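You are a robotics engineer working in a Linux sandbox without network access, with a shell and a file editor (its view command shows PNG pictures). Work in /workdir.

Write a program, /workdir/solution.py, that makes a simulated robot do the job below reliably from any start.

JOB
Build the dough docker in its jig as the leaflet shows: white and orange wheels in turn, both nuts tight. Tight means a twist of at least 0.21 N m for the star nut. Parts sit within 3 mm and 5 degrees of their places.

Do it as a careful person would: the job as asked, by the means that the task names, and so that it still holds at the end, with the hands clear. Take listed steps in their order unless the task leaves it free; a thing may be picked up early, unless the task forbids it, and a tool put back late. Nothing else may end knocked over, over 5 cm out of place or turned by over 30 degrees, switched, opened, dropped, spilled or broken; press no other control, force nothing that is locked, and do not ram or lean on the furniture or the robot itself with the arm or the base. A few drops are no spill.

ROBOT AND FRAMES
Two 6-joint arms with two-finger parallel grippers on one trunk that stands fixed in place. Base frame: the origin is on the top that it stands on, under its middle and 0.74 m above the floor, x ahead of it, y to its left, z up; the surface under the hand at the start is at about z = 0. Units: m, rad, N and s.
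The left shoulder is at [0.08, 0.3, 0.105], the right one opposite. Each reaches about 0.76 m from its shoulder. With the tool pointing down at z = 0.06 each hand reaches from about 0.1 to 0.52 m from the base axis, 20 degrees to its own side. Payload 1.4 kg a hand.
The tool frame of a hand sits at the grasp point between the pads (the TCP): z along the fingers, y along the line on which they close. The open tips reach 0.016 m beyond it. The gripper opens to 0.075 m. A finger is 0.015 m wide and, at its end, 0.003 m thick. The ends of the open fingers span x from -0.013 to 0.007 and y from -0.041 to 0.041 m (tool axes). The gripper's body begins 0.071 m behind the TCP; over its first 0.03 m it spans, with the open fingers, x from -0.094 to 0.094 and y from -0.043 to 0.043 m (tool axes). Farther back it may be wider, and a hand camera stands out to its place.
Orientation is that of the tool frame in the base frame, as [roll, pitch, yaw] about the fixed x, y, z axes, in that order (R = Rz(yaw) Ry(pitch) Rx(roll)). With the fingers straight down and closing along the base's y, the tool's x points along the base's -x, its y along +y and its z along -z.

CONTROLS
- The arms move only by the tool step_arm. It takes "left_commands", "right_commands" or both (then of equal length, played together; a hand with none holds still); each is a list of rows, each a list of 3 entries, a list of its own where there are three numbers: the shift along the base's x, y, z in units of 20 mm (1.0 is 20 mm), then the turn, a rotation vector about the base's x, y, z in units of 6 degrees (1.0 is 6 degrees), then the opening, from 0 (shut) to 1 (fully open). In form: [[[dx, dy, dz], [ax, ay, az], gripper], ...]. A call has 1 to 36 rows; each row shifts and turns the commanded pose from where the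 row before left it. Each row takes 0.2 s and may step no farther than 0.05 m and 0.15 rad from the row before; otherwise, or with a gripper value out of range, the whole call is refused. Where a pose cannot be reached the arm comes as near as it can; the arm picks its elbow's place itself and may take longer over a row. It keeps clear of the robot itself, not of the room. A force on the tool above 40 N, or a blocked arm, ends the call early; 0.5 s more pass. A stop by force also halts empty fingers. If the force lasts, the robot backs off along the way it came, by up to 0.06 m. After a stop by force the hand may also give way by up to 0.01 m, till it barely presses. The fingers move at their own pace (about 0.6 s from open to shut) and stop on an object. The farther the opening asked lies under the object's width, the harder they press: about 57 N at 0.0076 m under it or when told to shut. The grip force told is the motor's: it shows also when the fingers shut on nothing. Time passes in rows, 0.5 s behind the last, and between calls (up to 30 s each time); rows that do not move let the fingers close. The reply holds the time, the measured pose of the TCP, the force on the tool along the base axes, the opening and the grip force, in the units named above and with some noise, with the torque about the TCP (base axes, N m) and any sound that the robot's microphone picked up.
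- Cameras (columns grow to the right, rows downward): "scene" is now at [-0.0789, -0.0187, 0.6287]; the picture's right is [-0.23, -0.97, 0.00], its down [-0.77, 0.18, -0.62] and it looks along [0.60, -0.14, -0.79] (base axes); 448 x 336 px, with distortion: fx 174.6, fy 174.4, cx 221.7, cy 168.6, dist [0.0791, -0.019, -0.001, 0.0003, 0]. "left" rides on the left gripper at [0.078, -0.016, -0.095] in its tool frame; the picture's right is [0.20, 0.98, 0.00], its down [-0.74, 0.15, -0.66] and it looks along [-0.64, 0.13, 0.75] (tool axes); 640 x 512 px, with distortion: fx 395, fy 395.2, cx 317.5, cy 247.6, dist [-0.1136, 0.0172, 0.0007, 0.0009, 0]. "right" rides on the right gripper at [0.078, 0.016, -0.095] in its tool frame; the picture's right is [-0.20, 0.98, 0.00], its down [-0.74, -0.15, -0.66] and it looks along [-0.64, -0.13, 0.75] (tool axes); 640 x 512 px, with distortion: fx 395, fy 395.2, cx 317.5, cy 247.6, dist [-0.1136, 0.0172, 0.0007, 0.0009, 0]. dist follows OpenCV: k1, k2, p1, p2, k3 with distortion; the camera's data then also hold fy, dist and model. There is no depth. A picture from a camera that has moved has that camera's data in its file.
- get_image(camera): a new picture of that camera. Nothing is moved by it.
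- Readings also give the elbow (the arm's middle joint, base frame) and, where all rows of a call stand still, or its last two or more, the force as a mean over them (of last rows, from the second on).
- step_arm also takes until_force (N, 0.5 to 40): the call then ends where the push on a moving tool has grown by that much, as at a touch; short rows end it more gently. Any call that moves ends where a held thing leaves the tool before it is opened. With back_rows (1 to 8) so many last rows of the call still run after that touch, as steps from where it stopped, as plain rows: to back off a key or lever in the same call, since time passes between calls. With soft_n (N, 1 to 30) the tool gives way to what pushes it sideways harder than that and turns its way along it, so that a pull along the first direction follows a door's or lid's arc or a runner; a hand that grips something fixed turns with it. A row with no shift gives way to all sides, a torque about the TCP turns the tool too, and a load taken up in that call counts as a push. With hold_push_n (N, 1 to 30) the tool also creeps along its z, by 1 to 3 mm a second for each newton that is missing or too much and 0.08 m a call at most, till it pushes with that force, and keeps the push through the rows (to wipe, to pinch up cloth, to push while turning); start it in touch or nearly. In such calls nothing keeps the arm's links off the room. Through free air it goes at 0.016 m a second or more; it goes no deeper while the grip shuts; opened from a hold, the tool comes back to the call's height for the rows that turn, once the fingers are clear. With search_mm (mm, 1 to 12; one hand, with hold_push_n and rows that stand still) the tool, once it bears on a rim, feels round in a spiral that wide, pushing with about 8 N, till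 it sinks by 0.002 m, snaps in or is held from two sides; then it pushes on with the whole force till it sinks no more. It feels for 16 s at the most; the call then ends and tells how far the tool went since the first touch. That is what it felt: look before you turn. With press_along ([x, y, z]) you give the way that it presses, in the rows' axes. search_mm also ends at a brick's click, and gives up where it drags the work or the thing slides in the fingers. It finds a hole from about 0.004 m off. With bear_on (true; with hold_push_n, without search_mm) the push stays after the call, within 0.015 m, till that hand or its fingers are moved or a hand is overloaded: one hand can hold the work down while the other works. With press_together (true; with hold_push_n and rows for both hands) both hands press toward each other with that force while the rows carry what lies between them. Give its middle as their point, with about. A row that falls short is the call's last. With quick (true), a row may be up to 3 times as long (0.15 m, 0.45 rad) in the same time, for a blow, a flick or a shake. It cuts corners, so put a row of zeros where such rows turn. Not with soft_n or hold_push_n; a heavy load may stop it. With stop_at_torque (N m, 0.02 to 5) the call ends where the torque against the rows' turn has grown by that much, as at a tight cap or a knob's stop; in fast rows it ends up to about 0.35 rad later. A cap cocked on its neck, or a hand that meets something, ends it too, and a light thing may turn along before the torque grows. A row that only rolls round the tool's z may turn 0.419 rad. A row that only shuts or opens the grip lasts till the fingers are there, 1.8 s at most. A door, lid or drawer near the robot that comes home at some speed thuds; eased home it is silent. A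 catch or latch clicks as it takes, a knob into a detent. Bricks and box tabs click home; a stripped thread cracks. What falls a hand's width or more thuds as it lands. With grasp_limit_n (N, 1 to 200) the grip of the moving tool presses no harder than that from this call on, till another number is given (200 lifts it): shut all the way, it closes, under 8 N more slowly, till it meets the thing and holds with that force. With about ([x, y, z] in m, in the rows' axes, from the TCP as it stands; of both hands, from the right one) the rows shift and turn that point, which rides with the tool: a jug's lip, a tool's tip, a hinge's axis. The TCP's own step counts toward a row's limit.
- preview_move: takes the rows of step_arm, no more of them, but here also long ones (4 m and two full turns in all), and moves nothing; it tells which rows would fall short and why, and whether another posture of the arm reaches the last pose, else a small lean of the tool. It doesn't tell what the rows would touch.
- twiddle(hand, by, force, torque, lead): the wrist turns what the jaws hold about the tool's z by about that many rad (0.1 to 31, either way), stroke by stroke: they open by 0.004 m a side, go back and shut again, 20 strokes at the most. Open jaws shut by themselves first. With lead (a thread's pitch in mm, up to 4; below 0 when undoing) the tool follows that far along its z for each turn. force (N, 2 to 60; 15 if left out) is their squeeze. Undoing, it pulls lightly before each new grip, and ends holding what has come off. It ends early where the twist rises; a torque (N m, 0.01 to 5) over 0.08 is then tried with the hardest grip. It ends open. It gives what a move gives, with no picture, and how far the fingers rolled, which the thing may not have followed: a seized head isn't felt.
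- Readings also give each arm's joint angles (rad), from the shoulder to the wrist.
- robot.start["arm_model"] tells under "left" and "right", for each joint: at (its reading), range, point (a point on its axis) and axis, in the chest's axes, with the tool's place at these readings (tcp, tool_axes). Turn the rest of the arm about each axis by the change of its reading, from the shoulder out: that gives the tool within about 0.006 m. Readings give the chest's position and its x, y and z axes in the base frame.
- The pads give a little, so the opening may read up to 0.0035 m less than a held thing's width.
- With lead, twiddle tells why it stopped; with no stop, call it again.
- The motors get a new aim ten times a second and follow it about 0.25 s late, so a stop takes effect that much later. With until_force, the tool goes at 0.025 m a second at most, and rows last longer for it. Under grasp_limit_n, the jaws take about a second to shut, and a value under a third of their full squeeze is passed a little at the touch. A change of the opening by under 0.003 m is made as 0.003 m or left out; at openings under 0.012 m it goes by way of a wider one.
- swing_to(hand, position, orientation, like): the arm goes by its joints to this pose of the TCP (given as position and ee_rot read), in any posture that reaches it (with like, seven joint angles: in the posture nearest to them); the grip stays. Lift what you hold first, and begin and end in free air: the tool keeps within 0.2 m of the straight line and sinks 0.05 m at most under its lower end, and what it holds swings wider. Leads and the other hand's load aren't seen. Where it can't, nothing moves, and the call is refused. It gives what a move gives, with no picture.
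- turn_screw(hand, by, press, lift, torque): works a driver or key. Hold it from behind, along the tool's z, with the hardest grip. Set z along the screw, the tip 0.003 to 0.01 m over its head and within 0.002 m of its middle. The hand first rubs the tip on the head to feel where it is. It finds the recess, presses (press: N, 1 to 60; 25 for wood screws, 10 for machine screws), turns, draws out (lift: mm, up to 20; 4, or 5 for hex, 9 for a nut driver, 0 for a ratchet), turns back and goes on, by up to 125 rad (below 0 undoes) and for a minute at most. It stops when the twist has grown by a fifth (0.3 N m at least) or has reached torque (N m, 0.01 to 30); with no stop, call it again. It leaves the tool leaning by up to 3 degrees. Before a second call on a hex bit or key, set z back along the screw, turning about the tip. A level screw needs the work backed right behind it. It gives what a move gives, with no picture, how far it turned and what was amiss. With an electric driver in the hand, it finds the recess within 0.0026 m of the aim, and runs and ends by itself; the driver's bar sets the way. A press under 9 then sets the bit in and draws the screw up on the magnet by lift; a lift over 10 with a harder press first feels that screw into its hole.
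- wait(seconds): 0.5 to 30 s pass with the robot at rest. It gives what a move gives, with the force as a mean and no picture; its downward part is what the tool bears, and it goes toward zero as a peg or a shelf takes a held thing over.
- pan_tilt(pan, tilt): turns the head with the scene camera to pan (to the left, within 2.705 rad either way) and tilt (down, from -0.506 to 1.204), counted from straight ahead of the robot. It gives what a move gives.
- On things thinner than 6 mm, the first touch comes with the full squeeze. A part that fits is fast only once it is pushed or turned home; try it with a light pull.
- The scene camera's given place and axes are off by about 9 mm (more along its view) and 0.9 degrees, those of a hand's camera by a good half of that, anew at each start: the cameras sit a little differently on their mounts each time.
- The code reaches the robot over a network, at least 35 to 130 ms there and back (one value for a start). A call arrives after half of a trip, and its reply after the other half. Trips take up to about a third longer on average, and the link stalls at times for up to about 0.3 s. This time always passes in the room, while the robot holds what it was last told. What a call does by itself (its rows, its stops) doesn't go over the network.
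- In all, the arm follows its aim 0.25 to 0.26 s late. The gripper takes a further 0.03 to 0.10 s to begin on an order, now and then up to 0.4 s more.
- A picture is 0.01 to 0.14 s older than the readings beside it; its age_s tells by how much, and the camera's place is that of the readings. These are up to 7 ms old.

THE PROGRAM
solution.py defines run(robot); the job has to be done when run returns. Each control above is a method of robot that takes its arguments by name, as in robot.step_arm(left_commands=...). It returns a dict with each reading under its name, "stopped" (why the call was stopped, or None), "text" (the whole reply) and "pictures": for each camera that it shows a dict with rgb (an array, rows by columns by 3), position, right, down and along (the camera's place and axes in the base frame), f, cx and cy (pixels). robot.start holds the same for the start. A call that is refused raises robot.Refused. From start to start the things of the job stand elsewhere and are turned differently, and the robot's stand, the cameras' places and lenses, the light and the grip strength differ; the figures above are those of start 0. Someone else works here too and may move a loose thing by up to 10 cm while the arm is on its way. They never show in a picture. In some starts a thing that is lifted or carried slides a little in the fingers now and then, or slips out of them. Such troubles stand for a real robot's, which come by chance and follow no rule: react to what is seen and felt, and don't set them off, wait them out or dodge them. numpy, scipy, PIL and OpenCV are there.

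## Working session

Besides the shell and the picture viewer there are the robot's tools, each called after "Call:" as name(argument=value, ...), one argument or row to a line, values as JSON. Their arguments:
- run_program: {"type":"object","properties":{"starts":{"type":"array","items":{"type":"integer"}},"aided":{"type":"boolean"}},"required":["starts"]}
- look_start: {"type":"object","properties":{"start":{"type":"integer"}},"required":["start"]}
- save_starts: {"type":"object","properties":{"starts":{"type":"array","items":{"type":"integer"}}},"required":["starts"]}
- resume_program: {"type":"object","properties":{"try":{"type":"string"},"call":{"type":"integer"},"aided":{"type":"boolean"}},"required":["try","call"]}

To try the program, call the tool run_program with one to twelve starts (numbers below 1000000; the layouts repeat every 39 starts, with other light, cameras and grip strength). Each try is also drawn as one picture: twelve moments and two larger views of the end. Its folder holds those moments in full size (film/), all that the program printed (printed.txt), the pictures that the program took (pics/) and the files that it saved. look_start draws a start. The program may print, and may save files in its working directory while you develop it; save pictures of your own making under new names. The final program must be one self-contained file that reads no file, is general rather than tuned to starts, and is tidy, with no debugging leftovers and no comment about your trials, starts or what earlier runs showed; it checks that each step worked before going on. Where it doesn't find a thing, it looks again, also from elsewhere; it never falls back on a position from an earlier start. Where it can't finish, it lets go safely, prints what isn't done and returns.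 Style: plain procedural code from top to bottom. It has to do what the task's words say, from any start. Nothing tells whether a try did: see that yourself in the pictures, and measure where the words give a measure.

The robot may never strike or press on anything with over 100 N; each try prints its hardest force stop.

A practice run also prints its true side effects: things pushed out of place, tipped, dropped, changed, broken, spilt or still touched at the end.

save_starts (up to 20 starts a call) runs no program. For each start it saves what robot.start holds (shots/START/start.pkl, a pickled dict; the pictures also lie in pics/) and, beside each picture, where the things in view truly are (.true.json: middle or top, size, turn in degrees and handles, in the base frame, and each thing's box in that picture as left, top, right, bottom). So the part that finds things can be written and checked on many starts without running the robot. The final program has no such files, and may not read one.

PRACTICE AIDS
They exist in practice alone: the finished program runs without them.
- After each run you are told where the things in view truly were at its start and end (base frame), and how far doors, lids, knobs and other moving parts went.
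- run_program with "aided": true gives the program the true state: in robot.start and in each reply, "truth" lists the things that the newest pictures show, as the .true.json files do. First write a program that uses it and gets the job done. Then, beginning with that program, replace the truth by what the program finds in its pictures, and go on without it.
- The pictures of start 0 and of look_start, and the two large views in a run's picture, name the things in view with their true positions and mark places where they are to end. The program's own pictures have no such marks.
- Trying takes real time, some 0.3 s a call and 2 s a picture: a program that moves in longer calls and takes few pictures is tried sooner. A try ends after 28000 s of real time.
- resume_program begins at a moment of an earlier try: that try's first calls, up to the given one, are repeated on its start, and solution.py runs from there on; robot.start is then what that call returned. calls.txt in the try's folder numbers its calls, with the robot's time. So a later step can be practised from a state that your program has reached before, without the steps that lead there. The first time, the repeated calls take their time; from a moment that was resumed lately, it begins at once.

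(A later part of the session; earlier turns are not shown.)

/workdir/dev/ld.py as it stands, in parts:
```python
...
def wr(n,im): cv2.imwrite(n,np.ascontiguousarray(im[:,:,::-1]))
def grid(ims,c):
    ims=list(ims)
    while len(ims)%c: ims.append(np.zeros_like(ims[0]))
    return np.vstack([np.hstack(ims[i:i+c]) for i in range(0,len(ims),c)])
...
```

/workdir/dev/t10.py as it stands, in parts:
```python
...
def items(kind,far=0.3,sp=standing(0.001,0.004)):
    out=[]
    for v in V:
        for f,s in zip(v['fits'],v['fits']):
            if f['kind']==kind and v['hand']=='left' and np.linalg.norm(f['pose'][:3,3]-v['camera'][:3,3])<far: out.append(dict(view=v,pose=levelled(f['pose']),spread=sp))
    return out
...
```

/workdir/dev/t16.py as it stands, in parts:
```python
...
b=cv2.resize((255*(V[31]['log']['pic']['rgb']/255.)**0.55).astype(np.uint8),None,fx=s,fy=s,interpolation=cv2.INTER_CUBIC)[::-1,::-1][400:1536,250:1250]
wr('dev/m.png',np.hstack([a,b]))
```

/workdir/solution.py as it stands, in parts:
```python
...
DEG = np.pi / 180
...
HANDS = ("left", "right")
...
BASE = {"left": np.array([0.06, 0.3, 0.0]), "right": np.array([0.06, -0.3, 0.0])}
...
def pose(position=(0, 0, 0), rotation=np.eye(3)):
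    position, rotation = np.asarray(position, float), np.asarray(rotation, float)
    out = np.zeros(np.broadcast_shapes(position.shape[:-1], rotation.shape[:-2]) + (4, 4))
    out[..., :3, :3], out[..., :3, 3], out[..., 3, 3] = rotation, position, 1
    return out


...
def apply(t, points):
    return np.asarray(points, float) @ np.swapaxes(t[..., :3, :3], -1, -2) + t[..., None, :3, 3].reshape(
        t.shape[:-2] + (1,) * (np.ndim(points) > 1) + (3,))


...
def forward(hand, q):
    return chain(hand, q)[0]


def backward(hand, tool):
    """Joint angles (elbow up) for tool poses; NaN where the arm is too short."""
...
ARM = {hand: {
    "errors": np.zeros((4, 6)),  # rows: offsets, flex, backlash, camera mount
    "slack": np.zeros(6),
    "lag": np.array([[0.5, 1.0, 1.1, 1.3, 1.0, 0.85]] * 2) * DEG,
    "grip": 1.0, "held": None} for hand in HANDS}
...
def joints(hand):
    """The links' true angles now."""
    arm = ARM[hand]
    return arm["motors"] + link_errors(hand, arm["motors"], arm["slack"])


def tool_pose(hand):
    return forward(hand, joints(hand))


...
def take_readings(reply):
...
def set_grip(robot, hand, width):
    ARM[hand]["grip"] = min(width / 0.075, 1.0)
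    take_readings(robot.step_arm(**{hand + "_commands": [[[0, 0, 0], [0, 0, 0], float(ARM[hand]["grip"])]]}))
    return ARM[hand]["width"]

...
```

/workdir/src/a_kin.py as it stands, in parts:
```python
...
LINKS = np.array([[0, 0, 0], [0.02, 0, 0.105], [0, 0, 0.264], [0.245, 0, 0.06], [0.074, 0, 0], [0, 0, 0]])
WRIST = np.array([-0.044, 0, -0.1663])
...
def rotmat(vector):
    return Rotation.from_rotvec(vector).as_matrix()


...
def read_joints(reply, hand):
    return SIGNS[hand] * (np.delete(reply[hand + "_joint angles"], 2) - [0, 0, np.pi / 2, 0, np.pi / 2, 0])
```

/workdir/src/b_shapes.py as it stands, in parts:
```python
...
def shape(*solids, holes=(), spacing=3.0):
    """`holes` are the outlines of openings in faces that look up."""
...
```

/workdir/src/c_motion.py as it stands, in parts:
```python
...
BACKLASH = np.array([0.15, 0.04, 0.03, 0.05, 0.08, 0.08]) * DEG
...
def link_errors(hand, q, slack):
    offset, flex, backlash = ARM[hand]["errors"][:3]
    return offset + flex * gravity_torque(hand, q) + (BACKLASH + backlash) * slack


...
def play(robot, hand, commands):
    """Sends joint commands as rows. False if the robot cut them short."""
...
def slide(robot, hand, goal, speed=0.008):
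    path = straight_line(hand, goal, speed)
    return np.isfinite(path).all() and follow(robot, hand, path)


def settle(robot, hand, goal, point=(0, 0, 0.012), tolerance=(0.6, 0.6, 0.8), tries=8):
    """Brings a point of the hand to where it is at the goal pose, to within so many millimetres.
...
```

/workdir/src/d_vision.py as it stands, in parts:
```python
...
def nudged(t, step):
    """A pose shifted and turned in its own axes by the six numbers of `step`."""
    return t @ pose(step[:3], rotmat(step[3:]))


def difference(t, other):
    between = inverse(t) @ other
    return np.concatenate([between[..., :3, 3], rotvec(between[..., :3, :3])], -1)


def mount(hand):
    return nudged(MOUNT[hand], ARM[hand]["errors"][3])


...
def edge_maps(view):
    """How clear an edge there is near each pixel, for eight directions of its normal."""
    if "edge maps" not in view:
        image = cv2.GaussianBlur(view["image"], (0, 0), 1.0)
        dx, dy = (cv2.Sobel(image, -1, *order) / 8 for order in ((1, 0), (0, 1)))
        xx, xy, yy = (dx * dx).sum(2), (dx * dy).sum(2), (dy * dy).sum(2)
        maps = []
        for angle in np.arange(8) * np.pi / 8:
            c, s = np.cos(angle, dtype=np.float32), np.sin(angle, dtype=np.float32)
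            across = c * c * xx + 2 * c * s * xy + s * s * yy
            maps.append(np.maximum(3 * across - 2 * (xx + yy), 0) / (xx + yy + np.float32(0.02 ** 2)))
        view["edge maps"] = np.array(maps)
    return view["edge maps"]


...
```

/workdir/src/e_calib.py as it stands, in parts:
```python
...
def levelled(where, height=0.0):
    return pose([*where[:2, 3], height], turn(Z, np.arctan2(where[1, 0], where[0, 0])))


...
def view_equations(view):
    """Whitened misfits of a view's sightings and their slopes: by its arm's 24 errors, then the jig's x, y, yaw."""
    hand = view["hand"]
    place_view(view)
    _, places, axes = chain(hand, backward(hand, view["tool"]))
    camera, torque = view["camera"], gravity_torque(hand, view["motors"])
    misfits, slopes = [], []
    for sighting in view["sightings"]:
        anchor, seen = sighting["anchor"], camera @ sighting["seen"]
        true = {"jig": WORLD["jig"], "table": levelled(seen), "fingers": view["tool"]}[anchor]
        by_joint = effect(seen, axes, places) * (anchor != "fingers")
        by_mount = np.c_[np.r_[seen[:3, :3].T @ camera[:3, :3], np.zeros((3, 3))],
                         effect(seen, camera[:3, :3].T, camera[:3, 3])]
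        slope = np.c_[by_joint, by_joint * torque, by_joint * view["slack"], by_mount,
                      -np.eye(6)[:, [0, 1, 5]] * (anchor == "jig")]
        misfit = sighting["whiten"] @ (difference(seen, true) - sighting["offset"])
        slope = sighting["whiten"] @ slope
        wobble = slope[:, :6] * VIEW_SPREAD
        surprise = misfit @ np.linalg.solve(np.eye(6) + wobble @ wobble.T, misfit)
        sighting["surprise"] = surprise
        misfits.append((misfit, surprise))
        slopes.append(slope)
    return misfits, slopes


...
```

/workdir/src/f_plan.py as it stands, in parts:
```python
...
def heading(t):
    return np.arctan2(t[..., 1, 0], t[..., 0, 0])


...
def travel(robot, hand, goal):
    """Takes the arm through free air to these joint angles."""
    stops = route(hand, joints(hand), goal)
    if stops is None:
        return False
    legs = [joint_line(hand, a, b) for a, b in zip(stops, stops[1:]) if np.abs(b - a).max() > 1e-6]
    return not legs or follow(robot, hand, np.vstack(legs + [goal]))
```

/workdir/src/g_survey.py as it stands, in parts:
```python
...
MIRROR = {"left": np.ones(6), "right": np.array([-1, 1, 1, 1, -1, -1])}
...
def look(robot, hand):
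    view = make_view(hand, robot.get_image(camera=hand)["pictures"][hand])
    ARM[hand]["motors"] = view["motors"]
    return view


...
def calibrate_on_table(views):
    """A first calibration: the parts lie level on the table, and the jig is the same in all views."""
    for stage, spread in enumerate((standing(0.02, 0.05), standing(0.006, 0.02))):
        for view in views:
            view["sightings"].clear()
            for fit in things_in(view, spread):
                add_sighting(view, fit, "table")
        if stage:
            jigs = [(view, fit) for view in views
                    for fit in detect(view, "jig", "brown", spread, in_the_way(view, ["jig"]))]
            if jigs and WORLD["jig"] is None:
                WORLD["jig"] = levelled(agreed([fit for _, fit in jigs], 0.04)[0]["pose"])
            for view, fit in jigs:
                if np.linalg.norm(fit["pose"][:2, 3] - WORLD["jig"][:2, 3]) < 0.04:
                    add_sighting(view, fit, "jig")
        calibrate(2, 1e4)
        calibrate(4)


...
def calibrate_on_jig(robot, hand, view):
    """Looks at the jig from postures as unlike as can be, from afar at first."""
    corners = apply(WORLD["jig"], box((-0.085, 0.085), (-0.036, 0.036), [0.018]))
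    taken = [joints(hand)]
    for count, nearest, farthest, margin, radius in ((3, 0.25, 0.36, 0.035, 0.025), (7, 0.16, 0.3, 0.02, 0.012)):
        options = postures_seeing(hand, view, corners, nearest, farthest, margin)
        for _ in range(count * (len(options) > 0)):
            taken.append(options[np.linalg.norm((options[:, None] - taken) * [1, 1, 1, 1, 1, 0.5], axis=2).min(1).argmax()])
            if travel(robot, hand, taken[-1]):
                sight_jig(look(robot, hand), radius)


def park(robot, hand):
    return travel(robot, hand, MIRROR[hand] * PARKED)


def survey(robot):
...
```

```bash
cd /workdir && sed -i 's/(3, 0.25, 0.36, 0.035, 0.025)/(3, 0.23, 0.36, 0.03, 0.025)/' src/g_survey.py && cat > dev/h.py <<'E'

# ======== dev harness
import pickle,time,traceback,builtins,sys,os
np.set_printoptions(precision=2,suppress=True,linewidth=200)
DEV={'calls':0,'truth':{},'pics':[],'t':0.,'out':open('log.txt','w'),'stops':0}
def print(*a,**k): builtins.print('[%d %.0fs]'%(DEV['calls'],DEV['t']),*a,file=DEV['out'],flush=True,**k)
say=builtins.print
class Proxy:
    def __init__(s,r): s.r=r; s.start=r.start; s.Refused=r.Refused
    def __getattr__(s,n):
        def call(**k):
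            DEV['calls']+=1
            r=getattr(s.r,n)(**k)
            DEV['t']=r.get('time_s',DEV['t']); DEV['last']=r
            if r.get('truth'): DEV['truth']=r['truth']
            for line in r['text'].split('\n'):
                if any(w in line.lower() for w in('sound','heard','thud','click','slip','left the','crack')): print('!!',line[:200])
            if r.get('stopped'): print('!! stopped',r['stopped'])
            return r
        return call
_make_view=make_view
def make_view(hand,picture):
    v=_make_view(hand,picture); v['fits']=[]
    DEV['pics'].append(dict(call=DEV['calls'],hand=hand,pic=dict(picture),slack=v['slack'],width=v['width'],truth=DEV['truth'],fits=v['fits'],errors=ARM[hand]['errors'].copy(),tag=DEV.get('tag',''))); return v
_refine=refine
def refine(view,model,*a,**k):
    f=_refine(view,model,*a,**k)
    if f and 'fits' in view: view['fits'].append(f.get('debug'))
    return f
def light(v): return {k:x for k,x in v.items() if k not in('colours','tones','image','edge maps','fits')}
def checkpoint(extra=None):
    arm={h:{k:(x if k!='reply' else {a:b for a,b in x.items() if a!='pictures'}) for k,x in a.items()} for h,a in ARM.items()}
    pickle.dump((arm,WORLD,[light(v) for v in VIEWS],DEV['calls'],extra),open('ck_%d.pkl'%DEV['calls'],'wb')); print('checkpoint')
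def restore(path):
    arm,w,vs,DEV['calls'],extra=pickle.load(open(path,'rb'))
    for h in HANDS: ARM[h].clear(); ARM[h].update(arm[h])
    WORLD.update(w); VIEWS[:]=vs; return extra
def dump():
    for p in DEV['pics']:
        s=1.5; im=cv2.resize(np.asarray(p['pic']['rgb']),None,fx=s,fy=s,interpolation=cv2.INTER_CUBIC)
        for f in p.pop('fits')[-12:]:
            if f is None: continue
            for u,n,d,c,e in zip(*f):
                x,y=((u+0.5)*s-0.5).round().astype(int)
                if 0<=x<im.shape[1] and 0<=y<im.shape[0]: im[y,x]=(0,255,0) if abs(d)<0.7 and c>0.4 else (255,0,0) if c>0.4 else (255,255,0)
        im=np.ascontiguousarray(im[::-1,::-1,::-1]); cv2.putText(im,'%d %s %s'%(p['call'],p['hand'][0],p['tag']),(5,im.shape[0]-8),0,0.8,(255,255,255),2)
        cv2.imwrite('v_%04d.jpg'%p['call'],im,[1,93,cv2.IMWRITE_JPEG_SAMPLING_FACTOR,cv2.IMWRITE_JPEG_SAMPLING_FACTOR_444])
    if DEV.get('keep',True): pickle.dump(DEV['pics'],open('log.pkl','wb'))
def mm(t,o): return difference(t,o)*np.r_[[1000]*3,[1/DEG]*3]
def show_cal():
    sd=np.sqrt(np.diag(np.linalg.inv(WORLD['normal'])))
    for i,h in enumerate(HANDS):
        e=ARM[h]['errors']; s=sd[24*i:24*i+24].reshape(4,6); print(h,e[0]/DEG,s[0]/DEG,e[1]/DEG,e[2]/DEG,e[3,:3]*1000,s[3,:3]*1000,e[3,3:]/DEG)
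    print('jig',WORLD['jig'][:2,3]*1000,heading(WORLD['jig'])/DEG,[round(s['surprise'],1) for v in VIEWS for s in v['sightings'] if s['anchor']!='table'])
def vs_truth():
    T={}
    for p in DEV['pics']:
        for t in p['truth'] or []: T[tuple(t['centre'])]=t
    if not T: return
    C=np.array(list(T))
    for k in WORLD['things']:
        c=apply(k['pose'],SHAPES[k['kind']]['middle']); i=np.linalg.norm(C-c,axis=1).argmin(); print('   ',k['kind'],k['colour'],C[i]*1000,(c-C[i])*1000)
def run(robot):
    t=time.time()
    try: main(Proxy(robot))
    except Exception: e=traceback.format_exc(); print(e); say(e[-600:])
    checkpoint(); dump(); say('calls',DEV['calls'],'sim %.0f real %.0f cpu %.0f'%(DEV['t'],time.time()-t,time.process_time()))
E
cat > dev/mk.sh <<'E'
#!/bin/bash
cd /workdir; cat src/*.py dev/h.py dev/$1.py > solution.py; python3 -m py_compile solution.py && wc -l solution.py
E
chmod +x dev/mk.sh; cat > dev/x_cal.py <<'E'
def main(robot):
    survey(robot); show_cal(); vs_truth(); checkpoint()
    for h in HANDS:
        if np.linalg.norm(WORLD['jig'][:3,3]-BASE[h])>0.6: continue
        travel(robot,h,MIRROR[h]*[-0.3,-0.3,0.3,1.5,0,0]+0.)
        DEV['tag']='fingers'
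        for w in (0.075,0.055,0.035,0.02,0.008,0.003):
            set_grip(robot,h,w); take_readings(robot.wait(seconds=0.5)); look(robot,h)
        set_grip(robot,h,0.04)
        q0=joints(h); rng=np.random.default_rng(1); base=forward(h,MIRROR[h]*[-0.3,0.1,0.0,1.1,0,0])
        travel(robot,h,backward(h,base))
        for i in range(8):
            g=pose(rng.uniform(-.01,.01,3)+[0,0,0.02])@base; slide(robot,h,g); e0=(apply(tool_pose(h),[0,0,.012])-apply(g,[0,0,.012]))*1000; c=DEV['calls']
            ok=settle(robot,h,g); print('settle',e0,ok,DEV['calls']-c,(apply(tool_pose(h),[0,0,.012])-apply(g,[0,0,.012]))*1000,mm(g,tool_pose(h))[3:])
        print(ARM[h]['lag']/DEG); park(robot,h)
E
dev/mk.sh x_cal
```

```text
1085 solution.py
```

Call:
run_program(
  starts=[33,34],
  aided=true,
)

```text
start 33: the program ran to its end; ended at 237 s after 113 calls; force stops 0; side effects: none; picture: runs/010_start33/film.png
truly, at the start (base frame, m): long bolt middle [0.281, 0.175, 0.083], turned -104.0 degrees; side arm middle [0.294, 0.305, 0.004], turned -108.0 degrees; long bolt middle [0.324, 0.164, 0.083], turned -104.0 degrees; side arm middle [0.466, 0.287, 0.004], turned -98.0 degrees; pin wheel middle [0.202, 0.431, 0.011], turned -28.0 degrees; pin wheel middle [0.302, 0.571, 0.011], turned 35.0 degrees; pin wheel middle [0.139, 0.531, 0.011], turned 137.0 degrees; pin wheel middle [0.337, 0.695, 0.011], turned -36.0 degrees; pin wheel middle [0.402, 0.575, 0.011], turned -83.0 degrees; docker handle middle [0.433, 0.137, 0.078], turned -104.0 degrees; star nut middle [0.186, 0.211, 0.008], turned 149.0 degrees; star nut middle [0.23, 0.343, 0.008], turned 101.0 degrees; bolt rack middle [0.339, 0.16, 0.035], turned -104.0 degrees; thumb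 nut middle [0.38, -0.12, 0.007], turned -90.0 degrees; ring burr middle [0.318, -0.46, 0.012], turned -90.0 degrees; grain mill leaflet middle [0.634, -0.25, 0.133], turned -90.0 degrees
truly, at the end (base frame, m): long bolt middle [0.281, 0.175, 0.083], turned -104.0 degrees; side arm middle [0.294, 0.305, 0.004], turned -108.0 degrees; long bolt middle [0.324, 0.164, 0.083], turned -104.0 degrees; side arm middle [0.466, 0.287, 0.004], turned -98.0 degrees; pin wheel middle [0.202, 0.431, 0.011], turned -28.0 degrees; pin wheel middle [0.302, 0.571, 0.011], turned 35.0 degrees; pin wheel middle [0.139, 0.531, 0.011], turned 137.0 degrees; pin wheel middle [0.337, 0.695, 0.011], turned -36.0 degrees; pin wheel middle [0.402, 0.575, 0.011], turned -83.0 degrees; docker handle middle [0.433, 0.137, 0.078], turned -104.0 degrees; star nut middle [0.186, 0.211, 0.008], turned 149.0 degrees; star nut middle [0.23, 0.343, 0.008], turned 101.0 degrees; ring burr middle [0.318, -0.46, 0.012], turned -90.0 degrees; spindle middle [0.415, -0.522, 0.081], turned -90.0 degrees; spindle holder middle [0.415, -0.522, 0.015], turned -90.0 degrees; sieve frame middle [0.33, -0.685, 0.02], turned -90.0 degrees
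calls 113 sim 237 real 132 cpu 19

start 34: the program ran to its end; ended at 557 s after 244 calls; force stops 0; side effects: none; picture: runs/010_start34/film.png
truly, at the start (base frame, m): long bolt middle [0.291, -0.215, 0.083], turned -89.0 degrees; side arm middle [0.327, -0.081, 0.004], turned -92.0 degrees; long bolt middle [0.336, -0.214, 0.083], turned -89.0 degrees; side arm middle [0.154, -0.152, 0.004], turned 134.0 degrees; pin wheel middle [0.192, 0.016, 0.011], turned 139.0 degrees; pin wheel middle [0.207, 0.117, 0.011], turned 101.0 degrees; pin wheel middle [0.261, 0.249, 0.011], turned -100.0 degrees; pin wheel middle [0.439, 0.147, 0.011], turned -144.0 degrees; pin wheel middle [0.461, -0.061, 0.011], turned 61.0 degrees; docker handle middle [0.448, -0.213, 0.078], turned -91.0 degrees; star nut middle [0.183, 0.21, 0.008], turned 162.0 degrees; star nut middle [0.223, -0.063, 0.008], turned -142.0 degrees; bolt rack middle [0.351, -0.213, 0.035], turned -89.0 degrees; hopper middle [0.39, -0.415, 0.023], turned -90.0 degrees; burr housing middle [0.27, -0.4, 0.019], turned -90.0 degrees; bridge middle [0.48, -0.485, 0.005], turned -90.0 degrees
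truly, at the end (base frame, m): long bolt middle [0.291, -0.214, 0.083], turned -89.0 degrees; side arm middle [0.327, -0.081, 0.004], turned -92.0 degrees; long bolt middle [0.336, -0.213, 0.083], turned -89.0 degrees; side arm middle [0.154, -0.152, 0.004], turned 134.0 degrees; pin wheel middle [0.192, 0.016, 0.011], turned 139.0 degrees; pin wheel middle [0.207, 0.117, 0.011], turned 101.0 degrees; pin wheel middle [0.261, 0.249, 0.011], turned -100.0 degrees; pin wheel middle [0.439, 0.147, 0.011], turned -144.0 degrees; pin wheel middle [0.461, -0.061, 0.011], turned 61.0 degrees; docker handle middle [0.448, -0.213, 0.078], turned -91.0 degrees; star nut middle [0.183, 0.21, 0.008], turned 162.0 degrees; star nut middle [0.223, -0.063, 0.008], turned -142.0 degrees; burr housing middle [0.27, -0.4, 0.019], turned -90.0 degrees; flour bin middle [0.276, -0.505, 0.023], turned -90.0 degrees; hopper middle [0.39, -0.415, 0.023], turned -90.0 degrees; thumb nut middle [0.38, -0.52, 0.007], turned -90.0 degrees
calls 244 sim 557 real 298 cpu 34
```

```bash
cd /workdir && cat runs/010_start33/log.txt; cat runs/010_start34/log.txt; ls runs/010_start33 | head -50 | tr '\n' ' '
```

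```text
[52 137s] left [-0.01 -0.39 -0.38  0.14  1.34 -2.31] [1.83 0.2  0.45 0.14 0.04 0.47] [ 0.   -0.05 -0.04 -0.12  0.09  0.01] [ 0.02 -0.03 -0.04  0.03 -0.03 -0.04] [-1.58 -0.52 -2.58] [1.06 0.49 0.63] [0.53 0.14 0.01]
[52 137s] right [0. 0. 0. 0. 0. 0.] [2. 2. 2. 2. 2. 2.] [0. 0. 0. 0. 0. 0.] [0. 0. 0. 0. 0. 0.] [0. 0. 0.] [4. 4. 4.] [0. 0. 0.]
[52 137s] jig [372.77 432.39] 0.43243946790546267 [np.float64(6.9), np.float64(2.0), np.float64(4.1), np.float64(5.9), np.float64(8.6), np.float64(1.6), np.float64(7.3), np.float64(22.1), np.float64(17.3), np.float64(9.7), np.float64(3.1), np.float64(8.1)]
[52 137s]     rack wood [339. 160.  35.] [  1.42   1.45 -23.  ]
[52 137s]     bolt None [281. 175.  83.] [ 1.04  0.27 -0.  ]
[52 137s]     bolt None [324. 164.  83.] [ 1.83  0.9  -0.  ]
[52 137s]     handle blue [433. 137.  78.] [0.67 2.37 2.  ]
[52 137s]     wheel white [202. 431.  11.] [-0.8   1.56  0.  ]
[52 137s]     wheel white [402. 575.  11.] [-0.89  2.38  0.  ]
[52 137s]     wheel white [139. 531.  11.] [-1.95  1.52  0.  ]
[52 137s]     wheel orange [302. 571.  11.] [-2.12  1.48  0.  ]
[52 137s]     wheel orange [337. 695.  11.] [-2.09  5.01  0.  ]
[52 137s]     side arm blue [294. 305.   4.] [0.77 0.22 0.  ]
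[52 137s]     side arm blue [466. 287.   4.] [0.31 3.11 0.  ]
[52 137s]     nut black [230. 343.   8.] [1.22 1.77 0.  ]
[52 137s]     nut black [186. 211.   8.] [-0.24  0.52  0.  ]
[52 137s] checkpoint
[79 173s] settle [-0.97  0.54 -0.56] True 5 [ 0.26  0.04 -0.56] [ 0.14 -0.1  -0.25]
[81 176s] settle [-0.65  1.37  0.11] True 1 [-0.4   0.12  0.08] [0.35 0.01 0.11]
[85 183s] settle [-0.61  0.03 -2.04] True 3 [ 0.06  0.24 -0.23] [-0.12  0.3   0.11]
[94 200s] settle [ 0.31 -0.41 -1.58] True 8 [ 0.35 -0.3   0.48] [ 0.12 -0.22  0.2 ]
[97 205s] settle [2.27 0.26 1.32] True 2 [-0.3   0.32  0.  ] [ 0.13  0.2  -0.11]
[99 209s] settle [-1.09  0.39 -0.72] True 1 [ 0.55 -0.22 -0.23] [-0.12 -0.09 -0.09]
[103 216s] settle [ 0.09  0.22 -2.65] True 3 [-0.1   0.17 -0.34] [0.05 0.   0.11]
[112 233s] settle [-0.14  0.85 -0.11] True 8 [-0.09  0.02  0.45] [ 0.25 -0.17 -0.01]
[112 233s] [[0.5  1.36 1.02 1.34 0.9  0.89]
 [0.5  1.   1.06 1.06 0.79 0.52]]
[113 237s] checkpoint
[115 351s] left [-0.42 -0.03 -0.5   1.56  1.87 -3.89] [0.1  0.19 0.35 0.1  0.04 0.48] [ 0.   -0.04 -0.02 -0.27  0.09  0.01] [ 0.05 -0.01 -0.03  0.01 -0.02 -0.02] [ 0.47  5.85 -2.3 ] [1.04 0.48 0.49] [ 0.24  0.03 -0.33]
[115 351s] right [-0.31 -0.48  0.91  0.56  1.42 -3.82] [0.08 0.22 0.47 0.14 0.04 0.48] [ 0.   -0.05  0.08 -0.12 -0.02  0.02] [ 0.01  0.   -0.03  0.03  0.01  0.02] [2.84 5.2  0.91] [1.01 0.5  0.68] [0.19 0.56 0.06]
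[115 351s] jig [369.12  29.65] 0.1927211768395764 [np.float64(0.6), np.float64(2.4), np.float64(6.2), np.float64(4.0), np.float64(6.0), np.float64(12.5), np.float64(3.9), np.float64(12.1), np.float64(3.4), np.float64(11.1), np.float64(2.8), np.float64(3.4), np.float64(4.4), np.float64(10.4), np.float64(5.6), np.float64(4.5), np.float64(26.3), np.float64(7.6), np.float64(6.0), np.float64(41.5), np.float64(3.8), np.float64(30.1), np.float64(2.1), np.float64(29.2), np.float64(2.0), np.float64(38.3), np.float64(2.7), np.float64(9.0), np.float64(8.3)]
[115 351s]     rack wood [ 351. -213.   35.] [ -3.33  -1.78 -23.  ]
[115 351s]     bolt None [ 291. -214.   83.] [-3.3  -2.59 -0.  ]
[115 351s]     bolt None [ 336. -213.   83.] [-3.32 -2.24 -0.  ]
[115 351s]     handle blue [ 448. -213.   78.] [-4.55  1.11  2.  ]
[115 351s]     wheel white [261. 249.  11.] [-5.52  1.11  0.  ]
[115 351s]     wheel white [461. -61.  11.] [-2.44 -1.34  0.  ]
[115 351s]     wheel white [192.  16.  11.] [-4.71 -1.9   0.  ]
[115 351s]     wheel orange [207. 117.  11.] [-5.39 -0.75  0.  ]
[115 351s]     wheel orange [439. 147.  11.] [-2.8   0.56  0.  ]
[115 351s]     side arm blue [327. -81.   4.] [-3.01 -1.57  0.  ]
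[115 351s]     side arm blue [ 154. -152.    4.] [-4.4  -1.98  0.  ]
[115 351s]     nut black [183. 210.   8.] [-6.49  6.93  0.  ]
[115 351s]     nut black [223. -63.   8.] [-4.74 -0.15  0.  ]
[115 351s] checkpoint
[143 389s] settle [-1.9  -0.01 -1.13] True 6 [ 0.3  -0.5  -0.11] [-0.17  0.13  0.09]
[152 406s] settle [-1.89 -2.13 -1.71] True 8 [-0.8   0.25 -0.64] [-0.89  0.34  0.23]
[159 417s] settle [-0.53 -0.11 -3.11] True 6 [-0.28 -0.02 -0.74] [-0.39  0.3   0.09]
[168 434s] settle [-0.68 -1.14 -1.52] True 8 [-0.7  -0.88 -0.4 ] [-0.23 -0.27  0.23]
[177 450s] settle [ 0.73 -1.72 -1.99] False 8 [-0.98 -1.06 -1.19] [0.15 0.08 0.14]
[179 453s] settle [-1.87 -2.54 -1.8 ] True 1 [0.43 0.33 0.37] [ 0.01 -0.16 -0.21]
[188 470s] settle [ 0.01  0.52 -2.79] False 8 [ 0.37 -1.55 -0.85] [-0.69 -0.08  0.43]
[191 474s] settle [-1.8   0.31 -3.22] True 2 [0.1  0.26 0.44] [ 0.03 -0.2   0.03]
[191 474s] [[0.5  1.43 1.26 0.91 1.33 0.45]
 [0.63 0.86 0.8  1.47 0.88 1.11]]
[217 508s] settle [-3.26 -0.29 -0.53] True 3 [ 0.22 -0.06  0.22] [ 0.46 -0.42 -0.04]
[220 513s] settle [-2.25 -0.29 -0.41] True 2 [-0.34  0.04 -0.28] [-0.16 -0.43 -0.28]
[223 518s] settle [-2.21 -0.35 -0.95] True 2 [ 0.21  0.2  -0.72] [-0.   -0.29 -0.29]
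[226 524s] settle [-1.68 -0.54 -3.54] True 2 [-0.04  0.05  0.44] [ 0.13 -0.38 -0.16]
[228 527s] settle [-0.96 -0.69 -1.13] True 1 [ 0.31 -0.18  0.4 ] [ 0.08 -0.1   0.1 ]
[237 542s] settle [-1.49 -0.9   0.08] True 8 [ 0.05  0.25 -0.53] [-0.24 -0.2   0.05]
[241 550s] settle [-1.64 -0.21 -1.57] True 3 [-0.42 -0.14  0.08] [ 0.08 -0.1  -0.55]
[243 553s] settle [-0.99 -0.48  0.89] True 1 [-0.16  0.12 -0.24] [ 0.22 -0.17  0.36]
[243 553s] [[0.5  1.05 1.38 1.16 1.07 0.84]
 [0.5  1.05 0.96 1.18 1.08 0.83]]
[244 557s] checkpoint
calls.txt ck_113.pkl ck_52.pkl film film.png log.pkl log.txt pics printed.txt solution.py v_0010.jpg v_0012.jpg v_0014.jpg v_0016.jpg v_0018.jpg v_0020.jpg v_0022.jpg v_0025.jpg v_0027.jpg v_0029.jpg v_0031.jpg v_0033.jpg v_0037.jpg v_0039.jpg v_0042.jpg v_0044.jpg v_0046.jpg v_0049.jpg v_0051.jpg v_0056.jpg v_0059.jpg v_0062.jpg v_0065.jpg v_0068.jpg v_0071.jpg 
```

```bash
cd /workdir && cat > dev/x_fric.py <<'E'
def main(robot):
    try: restore('/workdir/runs/010_start33/ck_52.pkl')
    except Exception as e: say('cannot read',e); return
    h='left'; rng=np.random.default_rng(0); L=[]
    for base in ([-0.3,0.1,0.0,1.1,0,0],[0.7,0.55,-0.6,1.2,0.4,0.8]):
        base=np.array(base); travel(robot,h,base)
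        for i in range(70):
            m=ARM[h]['motors'].copy(); c0=backward(h,ARM[h]['command'])
            way=np.where(rng.random(6)<0.5+np.clip((base-m)/DEG/8,-.4,.4),1,-1)
            lag=np.array([0.5,1.0,1.1,1.3,1.0,0.85])*DEG
            d=rng.choice([0.1,0.2,0.3,0.45,0.7,1.2,2.5],6)*DEG; n=rng.choice([1,1,3,8])
            cm=[m+way*lag]+[m+way*(lag+d*(k+1)/n) for k in range(n)]
            if n==1 and rng.random()<.5: cm=cm[1:]
            play(robot,h,np.array(cm+[cm[-1]])); take_readings(ARM[h]['reply']); r=ARM[h]['reply']
            m1=ARM[h]['motors'].copy(); m2=None
            if i%10==0: take_readings(robot.wait(seconds=2)); m2=ARM[h]['motors'].copy()
            L.append(dict(m=m,c0=c0,way=way,d=d,n=n,cm=np.array(cm),m1=m1,m2=m2,j=read_joints(r,h),f=r[h+'_contact_force'],t=r[h+'_moment']))
    pickle.dump(L,open('fric.pkl','wb'))
E
dev/mk.sh x_fric; cat > dev/t18.py <<'E'
exec(open('dev/ld.py').read())
from scipy.optimize import least_squares
import copy
L0=LINKS.copy(); B0=copy.deepcopy(BASE); W0=WRIST.copy()
def study(path,h,extra):
    arm,w,vs,_,_=pickle.load(open(path,'rb')); vs=[v for v in vs if v['hand']==h and any(s['anchor']=='jig' for s in v['sightings'])]
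    n=24+3+18+3+len(vs)*6; sp=np.r_[[3*DEG]*6,[extra.get('flex',0.1)*DEG]*6,[extra.get('bl',0.05)*DEG]*6,[.004]*3,[.5*DEG]*3,.05,.05,.05,np.full(18,extra.get('link',1e-6)),np.full(3,extra.get('tilt',1e-6)),np.tile(VIEW_SPREAD*extra.get('wob',1),len(vs))]
    x0=np.zeros(n); x0[:24]=arm[h]['errors'].ravel()
    def res(x):
        x=x*sp; LINKS[:]=L0+x[27:45].reshape(6,3); ARM[h]['errors'][:]=x[:24].reshape(4,6); J=nudged(w['jig'],np.r_[x[24:26],0,0,0,x[26]]); out=[]
        M=np.array([v['motors'] for v in vs]); S=np.array([v['slack'] for v in vs])
        C=pose(BASE[h],rotmat(x[45:48]))@pose(-BASE[h])@forward(h,M+link_errors(h,M,S)+x[48:].reshape(-1,6))@mount(h)
        for c,v in zip(C,vs):
            for s in v['sightings']:
                seen=c@s['seen']; out.append(s['whiten']@(difference(seen,J if s['anchor']=='jig' else levelled(seen))-s['offset']))
        LINKS[:]=L0
        return np.r_[np.concatenate(out),x/sp]
    r=least_squares(res,x0/sp,max_nfev=8); x=r.x*sp
    print(path[-22:-10],h,len(vs),extra,'chi2 %.0f'%(2*r.cost),'flex',x[6:12]/DEG,'bl',(x[12:18]+BACKLASH)/DEG,*(['link',x[27:45]*1000] if 'link' in extra else []),*(['tilt',x[45:48]/DEG] if 'tilt' in extra else []),*(['wob',x[48:].reshape(-1,6).std(0)/DEG] if 'wob' in extra else []))
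for p,h in(('runs/010_start33/ck_52.pkl','left'),('runs/010_start34/ck_115.pkl','left'),('runs/010_start34/ck_115.pkl','right')):
    for e in({},{'flex':1},{'bl':.3},{'link':.002},{'tilt':.01},{'wob':2}): study(p,h,e)
E
python3 dev/t18.py
```

```text
1088 solution.py
/010_start33 left 12 {} chi2 120 flex [-0.   -0.04 -0.05 -0.14  0.09  0.01] bl [ 0.16  0.   -0.02  0.08  0.05  0.05]
/010_start33 left 12 {'flex': 1} chi2 113 flex [-0.   -0.03  0.03 -0.19  0.51  0.57] bl [ 0.17  0.   -0.01  0.07  0.06  0.04]
/010_start33 left 12 {'bl': 0.3} chi2 116 flex [ 0.   -0.04 -0.06 -0.14  0.09  0.01] bl [ 0.16 -0.04 -0.04  0.09  0.04  0.03]
/010_start33 left 12 {'link': 0.002} chi2 103 flex [-0.    0.01 -0.05 -0.17  0.04  0.01] bl [0.16 0.02 0.01 0.04 0.05 0.07] link [ 0.    0.    0.06 -2.44 -0.06  0.06  0.11 -0.06  1.2   0.19 -0.06  0.13  0.64 -0.06  0.02 -0.18  0.34  0.03]
/010_start33 left 12 {'tilt': 0.01} chi2 75 flex [-0.   -0.02 -0.05 -0.25 -0.02  0.01] bl [ 0.19  0.01 -0.01  0.06  0.06  0.05] tilt [ 0.04 -0.85 -0.  ]
/010_start33 left 12 {'wob': 2} chi2 80 flex [ 0.   -0.03 -0.01 -0.11  0.05  0.01] bl [ 0.16  0.02 -0.    0.08  0.06  0.06] wob [0.07 0.03 0.03 0.08 0.08 0.08]
010_start34/ left 14 {} chi2 141 flex [-0.   -0.04 -0.03 -0.28  0.09  0.01] bl [0.19 0.02 0.   0.07 0.06 0.06]
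010_start34/ left 14 {'flex': 1} chi2 125 flex [ 0.   -0.04  0.04 -0.46  0.25  0.5 ] bl [0.19 0.01 0.01 0.06 0.07 0.06]
010_start34/ left 14 {'bl': 0.3} chi2 139 flex [ 0.   -0.04 -0.03 -0.28  0.09  0.01] bl [ 0.21  0.   -0.01  0.08  0.06  0.04]
010_start34/ left 14 {'link': 0.002} chi2 108 flex [-0.    0.01 -0.02 -0.18  0.03  0.01] bl [0.2  0.04 0.03 0.04 0.08 0.07] link [-0.    0.   -0.13 -1.65 -0.05 -0.13  0.18 -0.05  1.47  1.83 -0.05  0.69 -1.74 -0.05 -0.85 -0.74 -1.01 -0.85]
010_start34/ left 14 {'tilt': 0.01} chi2 117 flex [-0.   -0.04 -0.02 -0.32 -0.01  0.  ] bl [ 0.2   0.02 -0.    0.05  0.07  0.05] tilt [-0.13 -0.54 -0.01]
010_start34/ left 14 {'wob': 2} chi2 102 flex [ 0.   -0.05 -0.02 -0.17  0.03  0.  ] bl [0.18 0.01 0.   0.08 0.06 0.07] wob [0.06 0.04 0.04 0.08 0.05 0.06]
010_start34/ right 15 {} chi2 265 flex [ 0.   -0.07  0.12 -0.15 -0.02  0.02] bl [ 0.15  0.03 -0.    0.09  0.09  0.1 ]
010_start34/ right 15 {'flex': 1} chi2 252 flex [ 0.   -0.08  0.33 -0.37 -0.1   1.43] bl [ 0.16  0.04 -0.01  0.08  0.09  0.09]
010_start34/ right 15 {'bl': 0.3} chi2 264 flex [-0.   -0.07  0.12 -0.15 -0.02  0.02] bl [ 0.15  0.03 -0.01  0.09  0.1   0.11]
010_start34/ right 15 {'link': 0.002} chi2 191 flex [-0.   -0.04  0.08  0.03 -0.    0.02] bl [0.16 0.05 0.01 0.09 0.09 0.09] link [-0.    0.   -1.01 -3.73 -0.43 -1.01 -0.05 -0.43  1.39  0.81 -0.43  0.16 -1.27 -0.43  0.91 -0.55  2.38  0.91]
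010_start34/ right 15 {'tilt': 0.01} chi2 148 flex [ 0.   -0.06  0.03 -0.22 -0.05  0.  ] bl [ 0.15  0.03 -0.02  0.04  0.07  0.08] tilt [-0.14 -0.96 -0.01]
010_start34/ right 15 {'wob': 2} chi2 189 flex [ 0.   -0.08  0.07 -0.12 -0.01  0.01] bl [ 0.14  0.03 -0.    0.07  0.09  0.09] wob [0.1  0.09 0.04 0.08 0.09 0.08]
```

Call:
resume_program(
  try="010_start33",
  call=52,
  aided=true,
)

```text
start 33: the program ran to its end; ended at 421 s after 156 calls; force stops 0; side effects: none; picture: runs/011_start33/film.png
truly, at the start (base frame, m): long bolt middle [0.281, 0.175, 0.083], turned -104.0 degrees; side arm middle [0.294, 0.305, 0.004], turned -108.0 degrees; long bolt middle [0.324, 0.164, 0.083], turned -104.0 degrees; side arm middle [0.466, 0.287, 0.004], turned -98.0 degrees; pin wheel middle [0.202, 0.431, 0.011], turned -28.0 degrees; pin wheel middle [0.302, 0.571, 0.011], turned 35.0 degrees; pin wheel middle [0.139, 0.531, 0.011], turned 137.0 degrees; pin wheel middle [0.337, 0.695, 0.011], turned -36.0 degrees; pin wheel middle [0.402, 0.575, 0.011], turned -83.0 degrees; docker handle middle [0.433, 0.137, 0.078], turned -104.0 degrees; star nut middle [0.186, 0.211, 0.008], turned 149.0 degrees; star nut middle [0.23, 0.343, 0.008], turned 101.0 degrees; bolt rack middle [0.339, 0.16, 0.035], turned -104.0 degrees; thumb nut middle [0.38, -0.12, 0.007], turned -90.0 degrees; ring burr middle [0.318, -0.46, 0.012], turned -90.0 degrees; grain mill leaflet middle [0.634, -0.25, 0.133], turned -90.0 degrees
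truly, at the end (base frame, m): side arm middle [0.294, 0.305, 0.004], turned -108.0 degrees; side arm middle [0.466, 0.287, 0.004], turned -98.0 degrees; pin wheel middle [0.202, 0.431, 0.011], turned -28.0 degrees; pin wheel middle [0.302, 0.571, 0.011], turned 35.0 degrees; pin wheel middle [0.139, 0.531, 0.011], turned 137.0 degrees; pin wheel middle [0.337, 0.695, 0.011], turned -36.0 degrees; pin wheel middle [0.402, 0.575, 0.011], turned -83.0 degrees; docker handle middle [0.437, 0.146, 0.078], turned -95.0 degrees; star nut middle [0.23, 0.343, 0.008], turned 101.0 degrees; ring burr middle [0.318, -0.46, 0.012], turned -90.0 degrees; spindle middle [0.415, -0.522, 0.081], turned -90.0 degrees; spindle holder middle [0.415, -0.522, 0.015], turned -90.0 degrees; sieve frame middle [0.33, -0.685, 0.02], turned -90.0 degrees; dough docker leaflet middle [0.625, 0.419, 0.133], turned -88.0 degrees; flour bin middle [0.276, -0.105, 0.023], turned -90.0 degrees; thumb nut middle [0.38, -0.12, 0.007], turned -90.0 degrees
calls 208 sim 421 real 128 cpu 1
```

```bash
cd /workdir && cat > dev/t19.py <<'E'
exec(open('dev/ld.py').read())
import matplotlib; matplotlib.use('Agg'); import matplotlib.pyplot as plt
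L=pickle.load(open('runs/011_start33/fric.pkl','rb'))
f,ax=plt.subplots(4,6,figsize=(20,13))
for p in (0,1):
  S=L[70*p:70*p+70]
  for j in range(6):
    for k,l in enumerate(S):
        w=l['way'][j]; lag=(l['cm'][-1][j]-l['m1'][j])/DEG; mv=(l['m1'][j]-l['m'][j])/DEG
        ax[2*p,j].plot(mv,lag,{1:'o',3:'s',8:'^'}[l['n']],color='r' if w>0 else 'b',ms=4); ax[2*p,j].grid(True)
        if abs(mv)>.15: ax[2*p+1,j].plot(l['m1'][j]/DEG,abs(lag),'o',color='r' if w>0 else 'b',ms=4); ax[2*p+1,j].grid(True)
plt.tight_layout(); plt.savefig('dev/m.png',dpi=90)
print(np.array([(l['m2']-l['m1'])*l['way']/DEG for l in L if l['m2'] is not None]))
E
python3 dev/t19.py 2>&1 | tail -20
```

```text
Traceback (most recent call last):
  File "/workdir/dev/t19.py", line 2, in <module>
    import matplotlib; matplotlib.use('Agg'); import matplotlib.pyplot as plt
    ^^^^^^^^^^^^^^^^^
ModuleNotFoundError: No module named 'matplotlib'
```

```bash
cd /workdir && cat >> dev/ld.py <<'E'
def plot(series,W=320,H=260,title='',xl=None,yl=None):
    """series: list of (x,y,rgb)"""
    im=np.full((H,W,3),255,np.uint8); xs=np.concatenate([np.atleast_1d(s[0]) for s in series]); ys=np.concatenate([np.atleast_1d(s[1]) for s in series])
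    xl=xl or (np.nanmin(xs),np.nanmax(xs)+1e-9); yl=yl or (np.nanmin(ys),np.nanmax(ys)+1e-9)
    P=lambda x,y:(int(35+(x-xl[0])/(xl[1]-xl[0])*(W-45)),int(H-20-(y-yl[0])/(yl[1]-yl[0])*(H-35)))
    for k,l in enumerate((xl,yl)):
        st=10**np.floor(np.log10((l[1]-l[0])/3)); st*=min((1,2,5,10),key=lambda m:abs((l[1]-l[0])/st/m-5))
        for t in np.arange(np.ceil(l[0]/st),l[1]/st+1e-9)*st:
            a,b=(P(t,yl[0]),P(t,yl[1])) if k==0 else (P(xl[0],t),P(xl[1],t)); cv2.line(im,a,b,(215,215,215)); cv2.putText(im,'%g'%round(t,6),(a[0]-8,H-5) if k==0 else (1,a[1]+4),0,0.36,(0,0,0))
    for x,y,c in series:
        for a,b in zip(np.atleast_1d(x),np.atleast_1d(y)):
            if np.isfinite(a+b): cv2.circle(im,P(a,b),2,c,-1)
    cv2.putText(im,title,(40,11),0,0.42,(0,0,0)); return im
E
cat > dev/t19.py <<'E'
exec(open('dev/ld.py').read())
L=pickle.load(open('runs/011_start33/fric.pkl','rb')); ims=[]
for p in (0,1):
  S=L[70*p:70*p+70]; a=[];b=[]
  for j in range(6):
    s1=[];s2=[]
    for k,l in enumerate(S):
        w=l['way'][j]; lag=(l['cm'][-1][j]-l['m1'][j])/DEG; mv=(l['m1'][j]-l['m'][j])/DEG
        s1.append((abs(mv),abs(lag),{1:(255,0,0),3:(255,150,0),8:(200,0,200)}[l['n']] if w>0 else {1:(0,0,255),3:(0,180,255),8:(0,160,0)}[l['n']]))
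        if abs(mv)>.15: s2.append((l['m1'][j]/DEG,abs(lag),(255,0,0) if w>0 else (0,0,255)))
    a.append(plot(s1,title='j%d lag vs move'%(j+1),yl=(0,2))); b.append(plot(s2,title='lag vs angle',yl=(0,2)))
  ims+=a+b
wr('dev/m.png',grid(ims,6))
print(np.abs(np.array([(l['m2']-l['m1'])*l['way']/DEG for l in L if l['m2'] is not None])).max(0))
E
python3 dev/t19.py 2>&1 | tail -20
```

```text
[0.09 0.25 0.24 0.38 0.23 0.21]
```

View /workdir/dev/m.png

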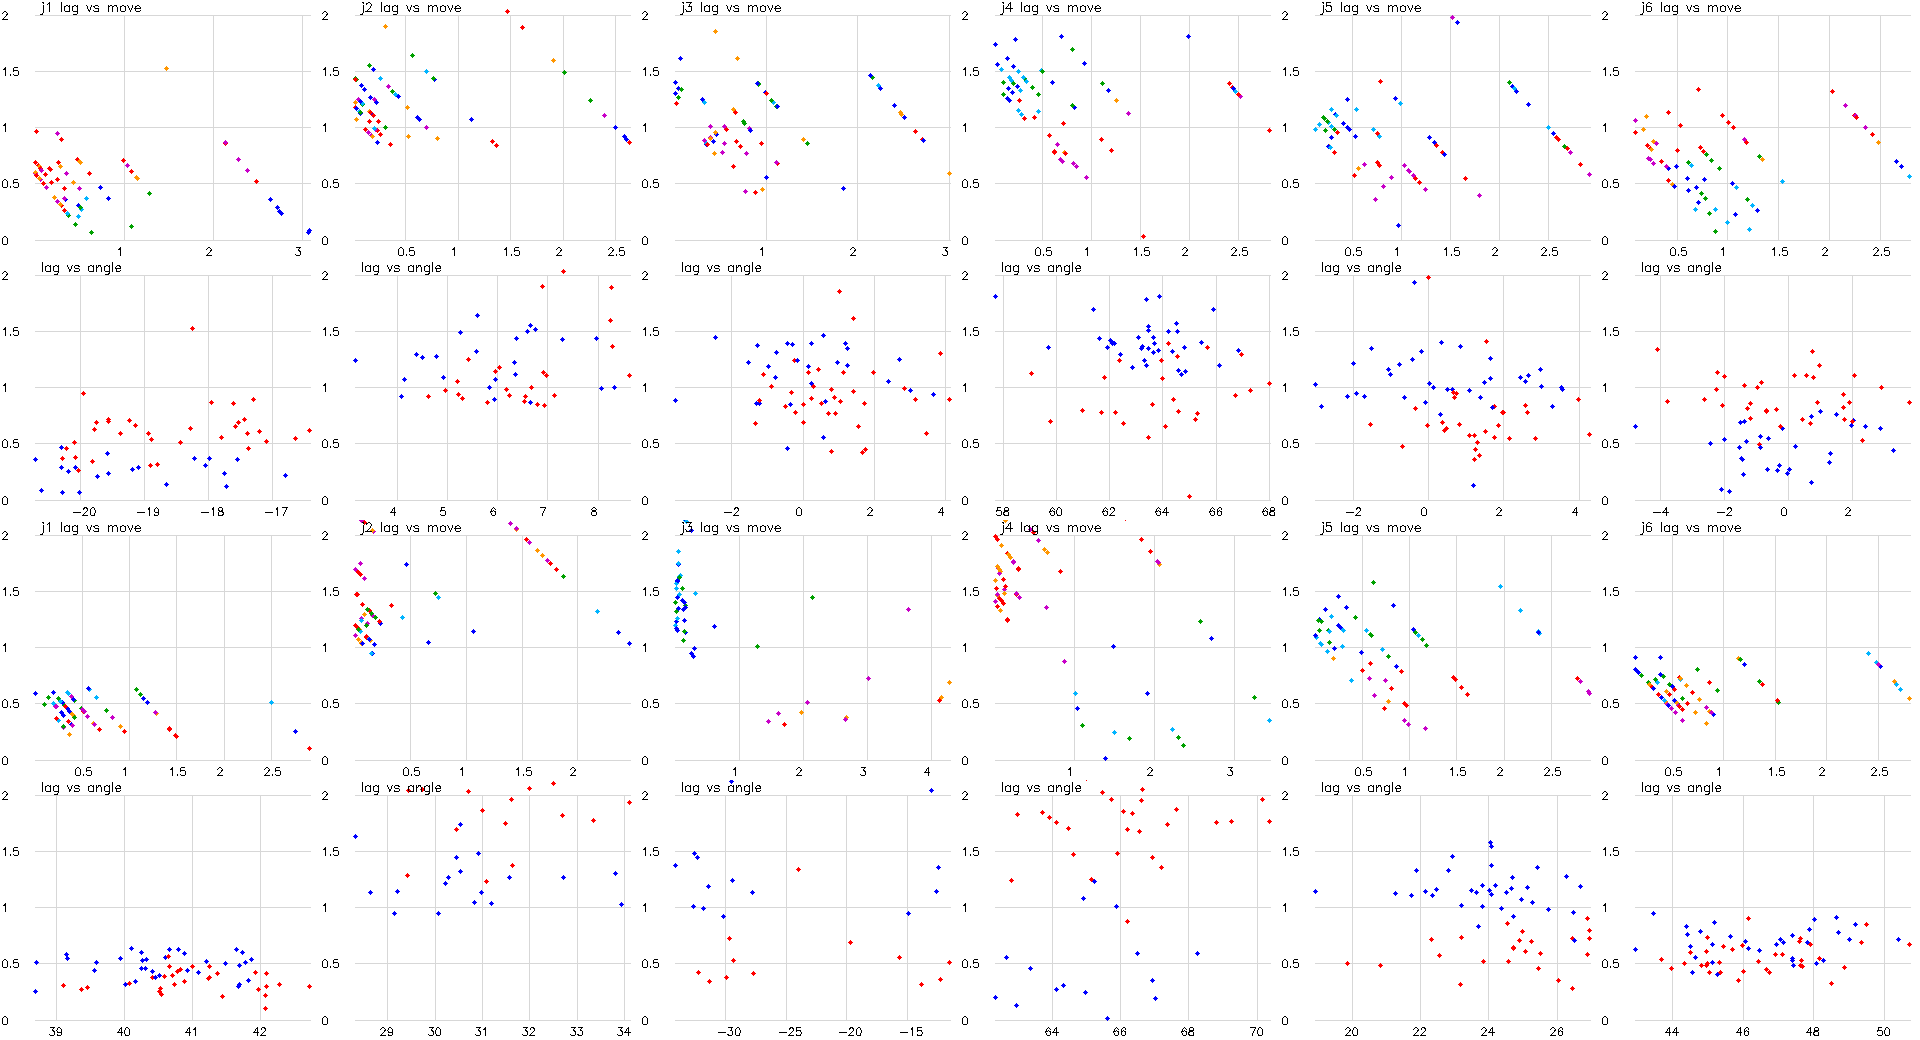

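```bash
cd /workdir && cat > dev/t19.py <<'E'
exec(open('dev/ld.py').read())
L=pickle.load(open('runs/011_start33/fric.pkl','rb')); ims=[]
for j in range(6):
    s=[]
    for k,l in enumerate(L):
        w=l['way'][j]; lag=(l['cm'][-1][j]-l['m1'][j])/DEG; mv=(l['m1'][j]-l['m'][j])/DEG
        s.append((k,lag,(200,200,200) if abs(mv)<.15 else (255,0,0) if w>0 else (0,0,255)))
    ims.append(plot(s,640,400,title='j%d'%(j+1),yl=(-2.5,2.5)))
wr('dev/m.png',grid(ims,3))
print(np.std([l['j']-l['m1'] for l in L],axis=0)/DEG,np.mean([l['j']-l['m1'] for l in L[:70]],axis=0)/DEG,np.mean([l['j']-l['m1'] for l in L[70:]],axis=0)/DEG)
print(forward('left',L[0]['m'])[:3,3],forward('left',L[70]['m'])[:3,3],forward('left',L[-1]['m'])[:3,3])
E
python3 dev/t19.py 2>&1 | tail -20; cat runs/011_start33/log.txt
```

```text
[0.04 0.06 0.09 0.07 0.05 0.06] [ 0.    0.01  0.02 -0.02 -0.   -0.  ] [ 0.01 -0.01  0.01 -0.01 -0.01 -0.  ]
[0.39 0.2  0.16] [0.35 0.67 0.2 ] [0.31 0.65 0.1 ]
[208 421s] checkpoint
```

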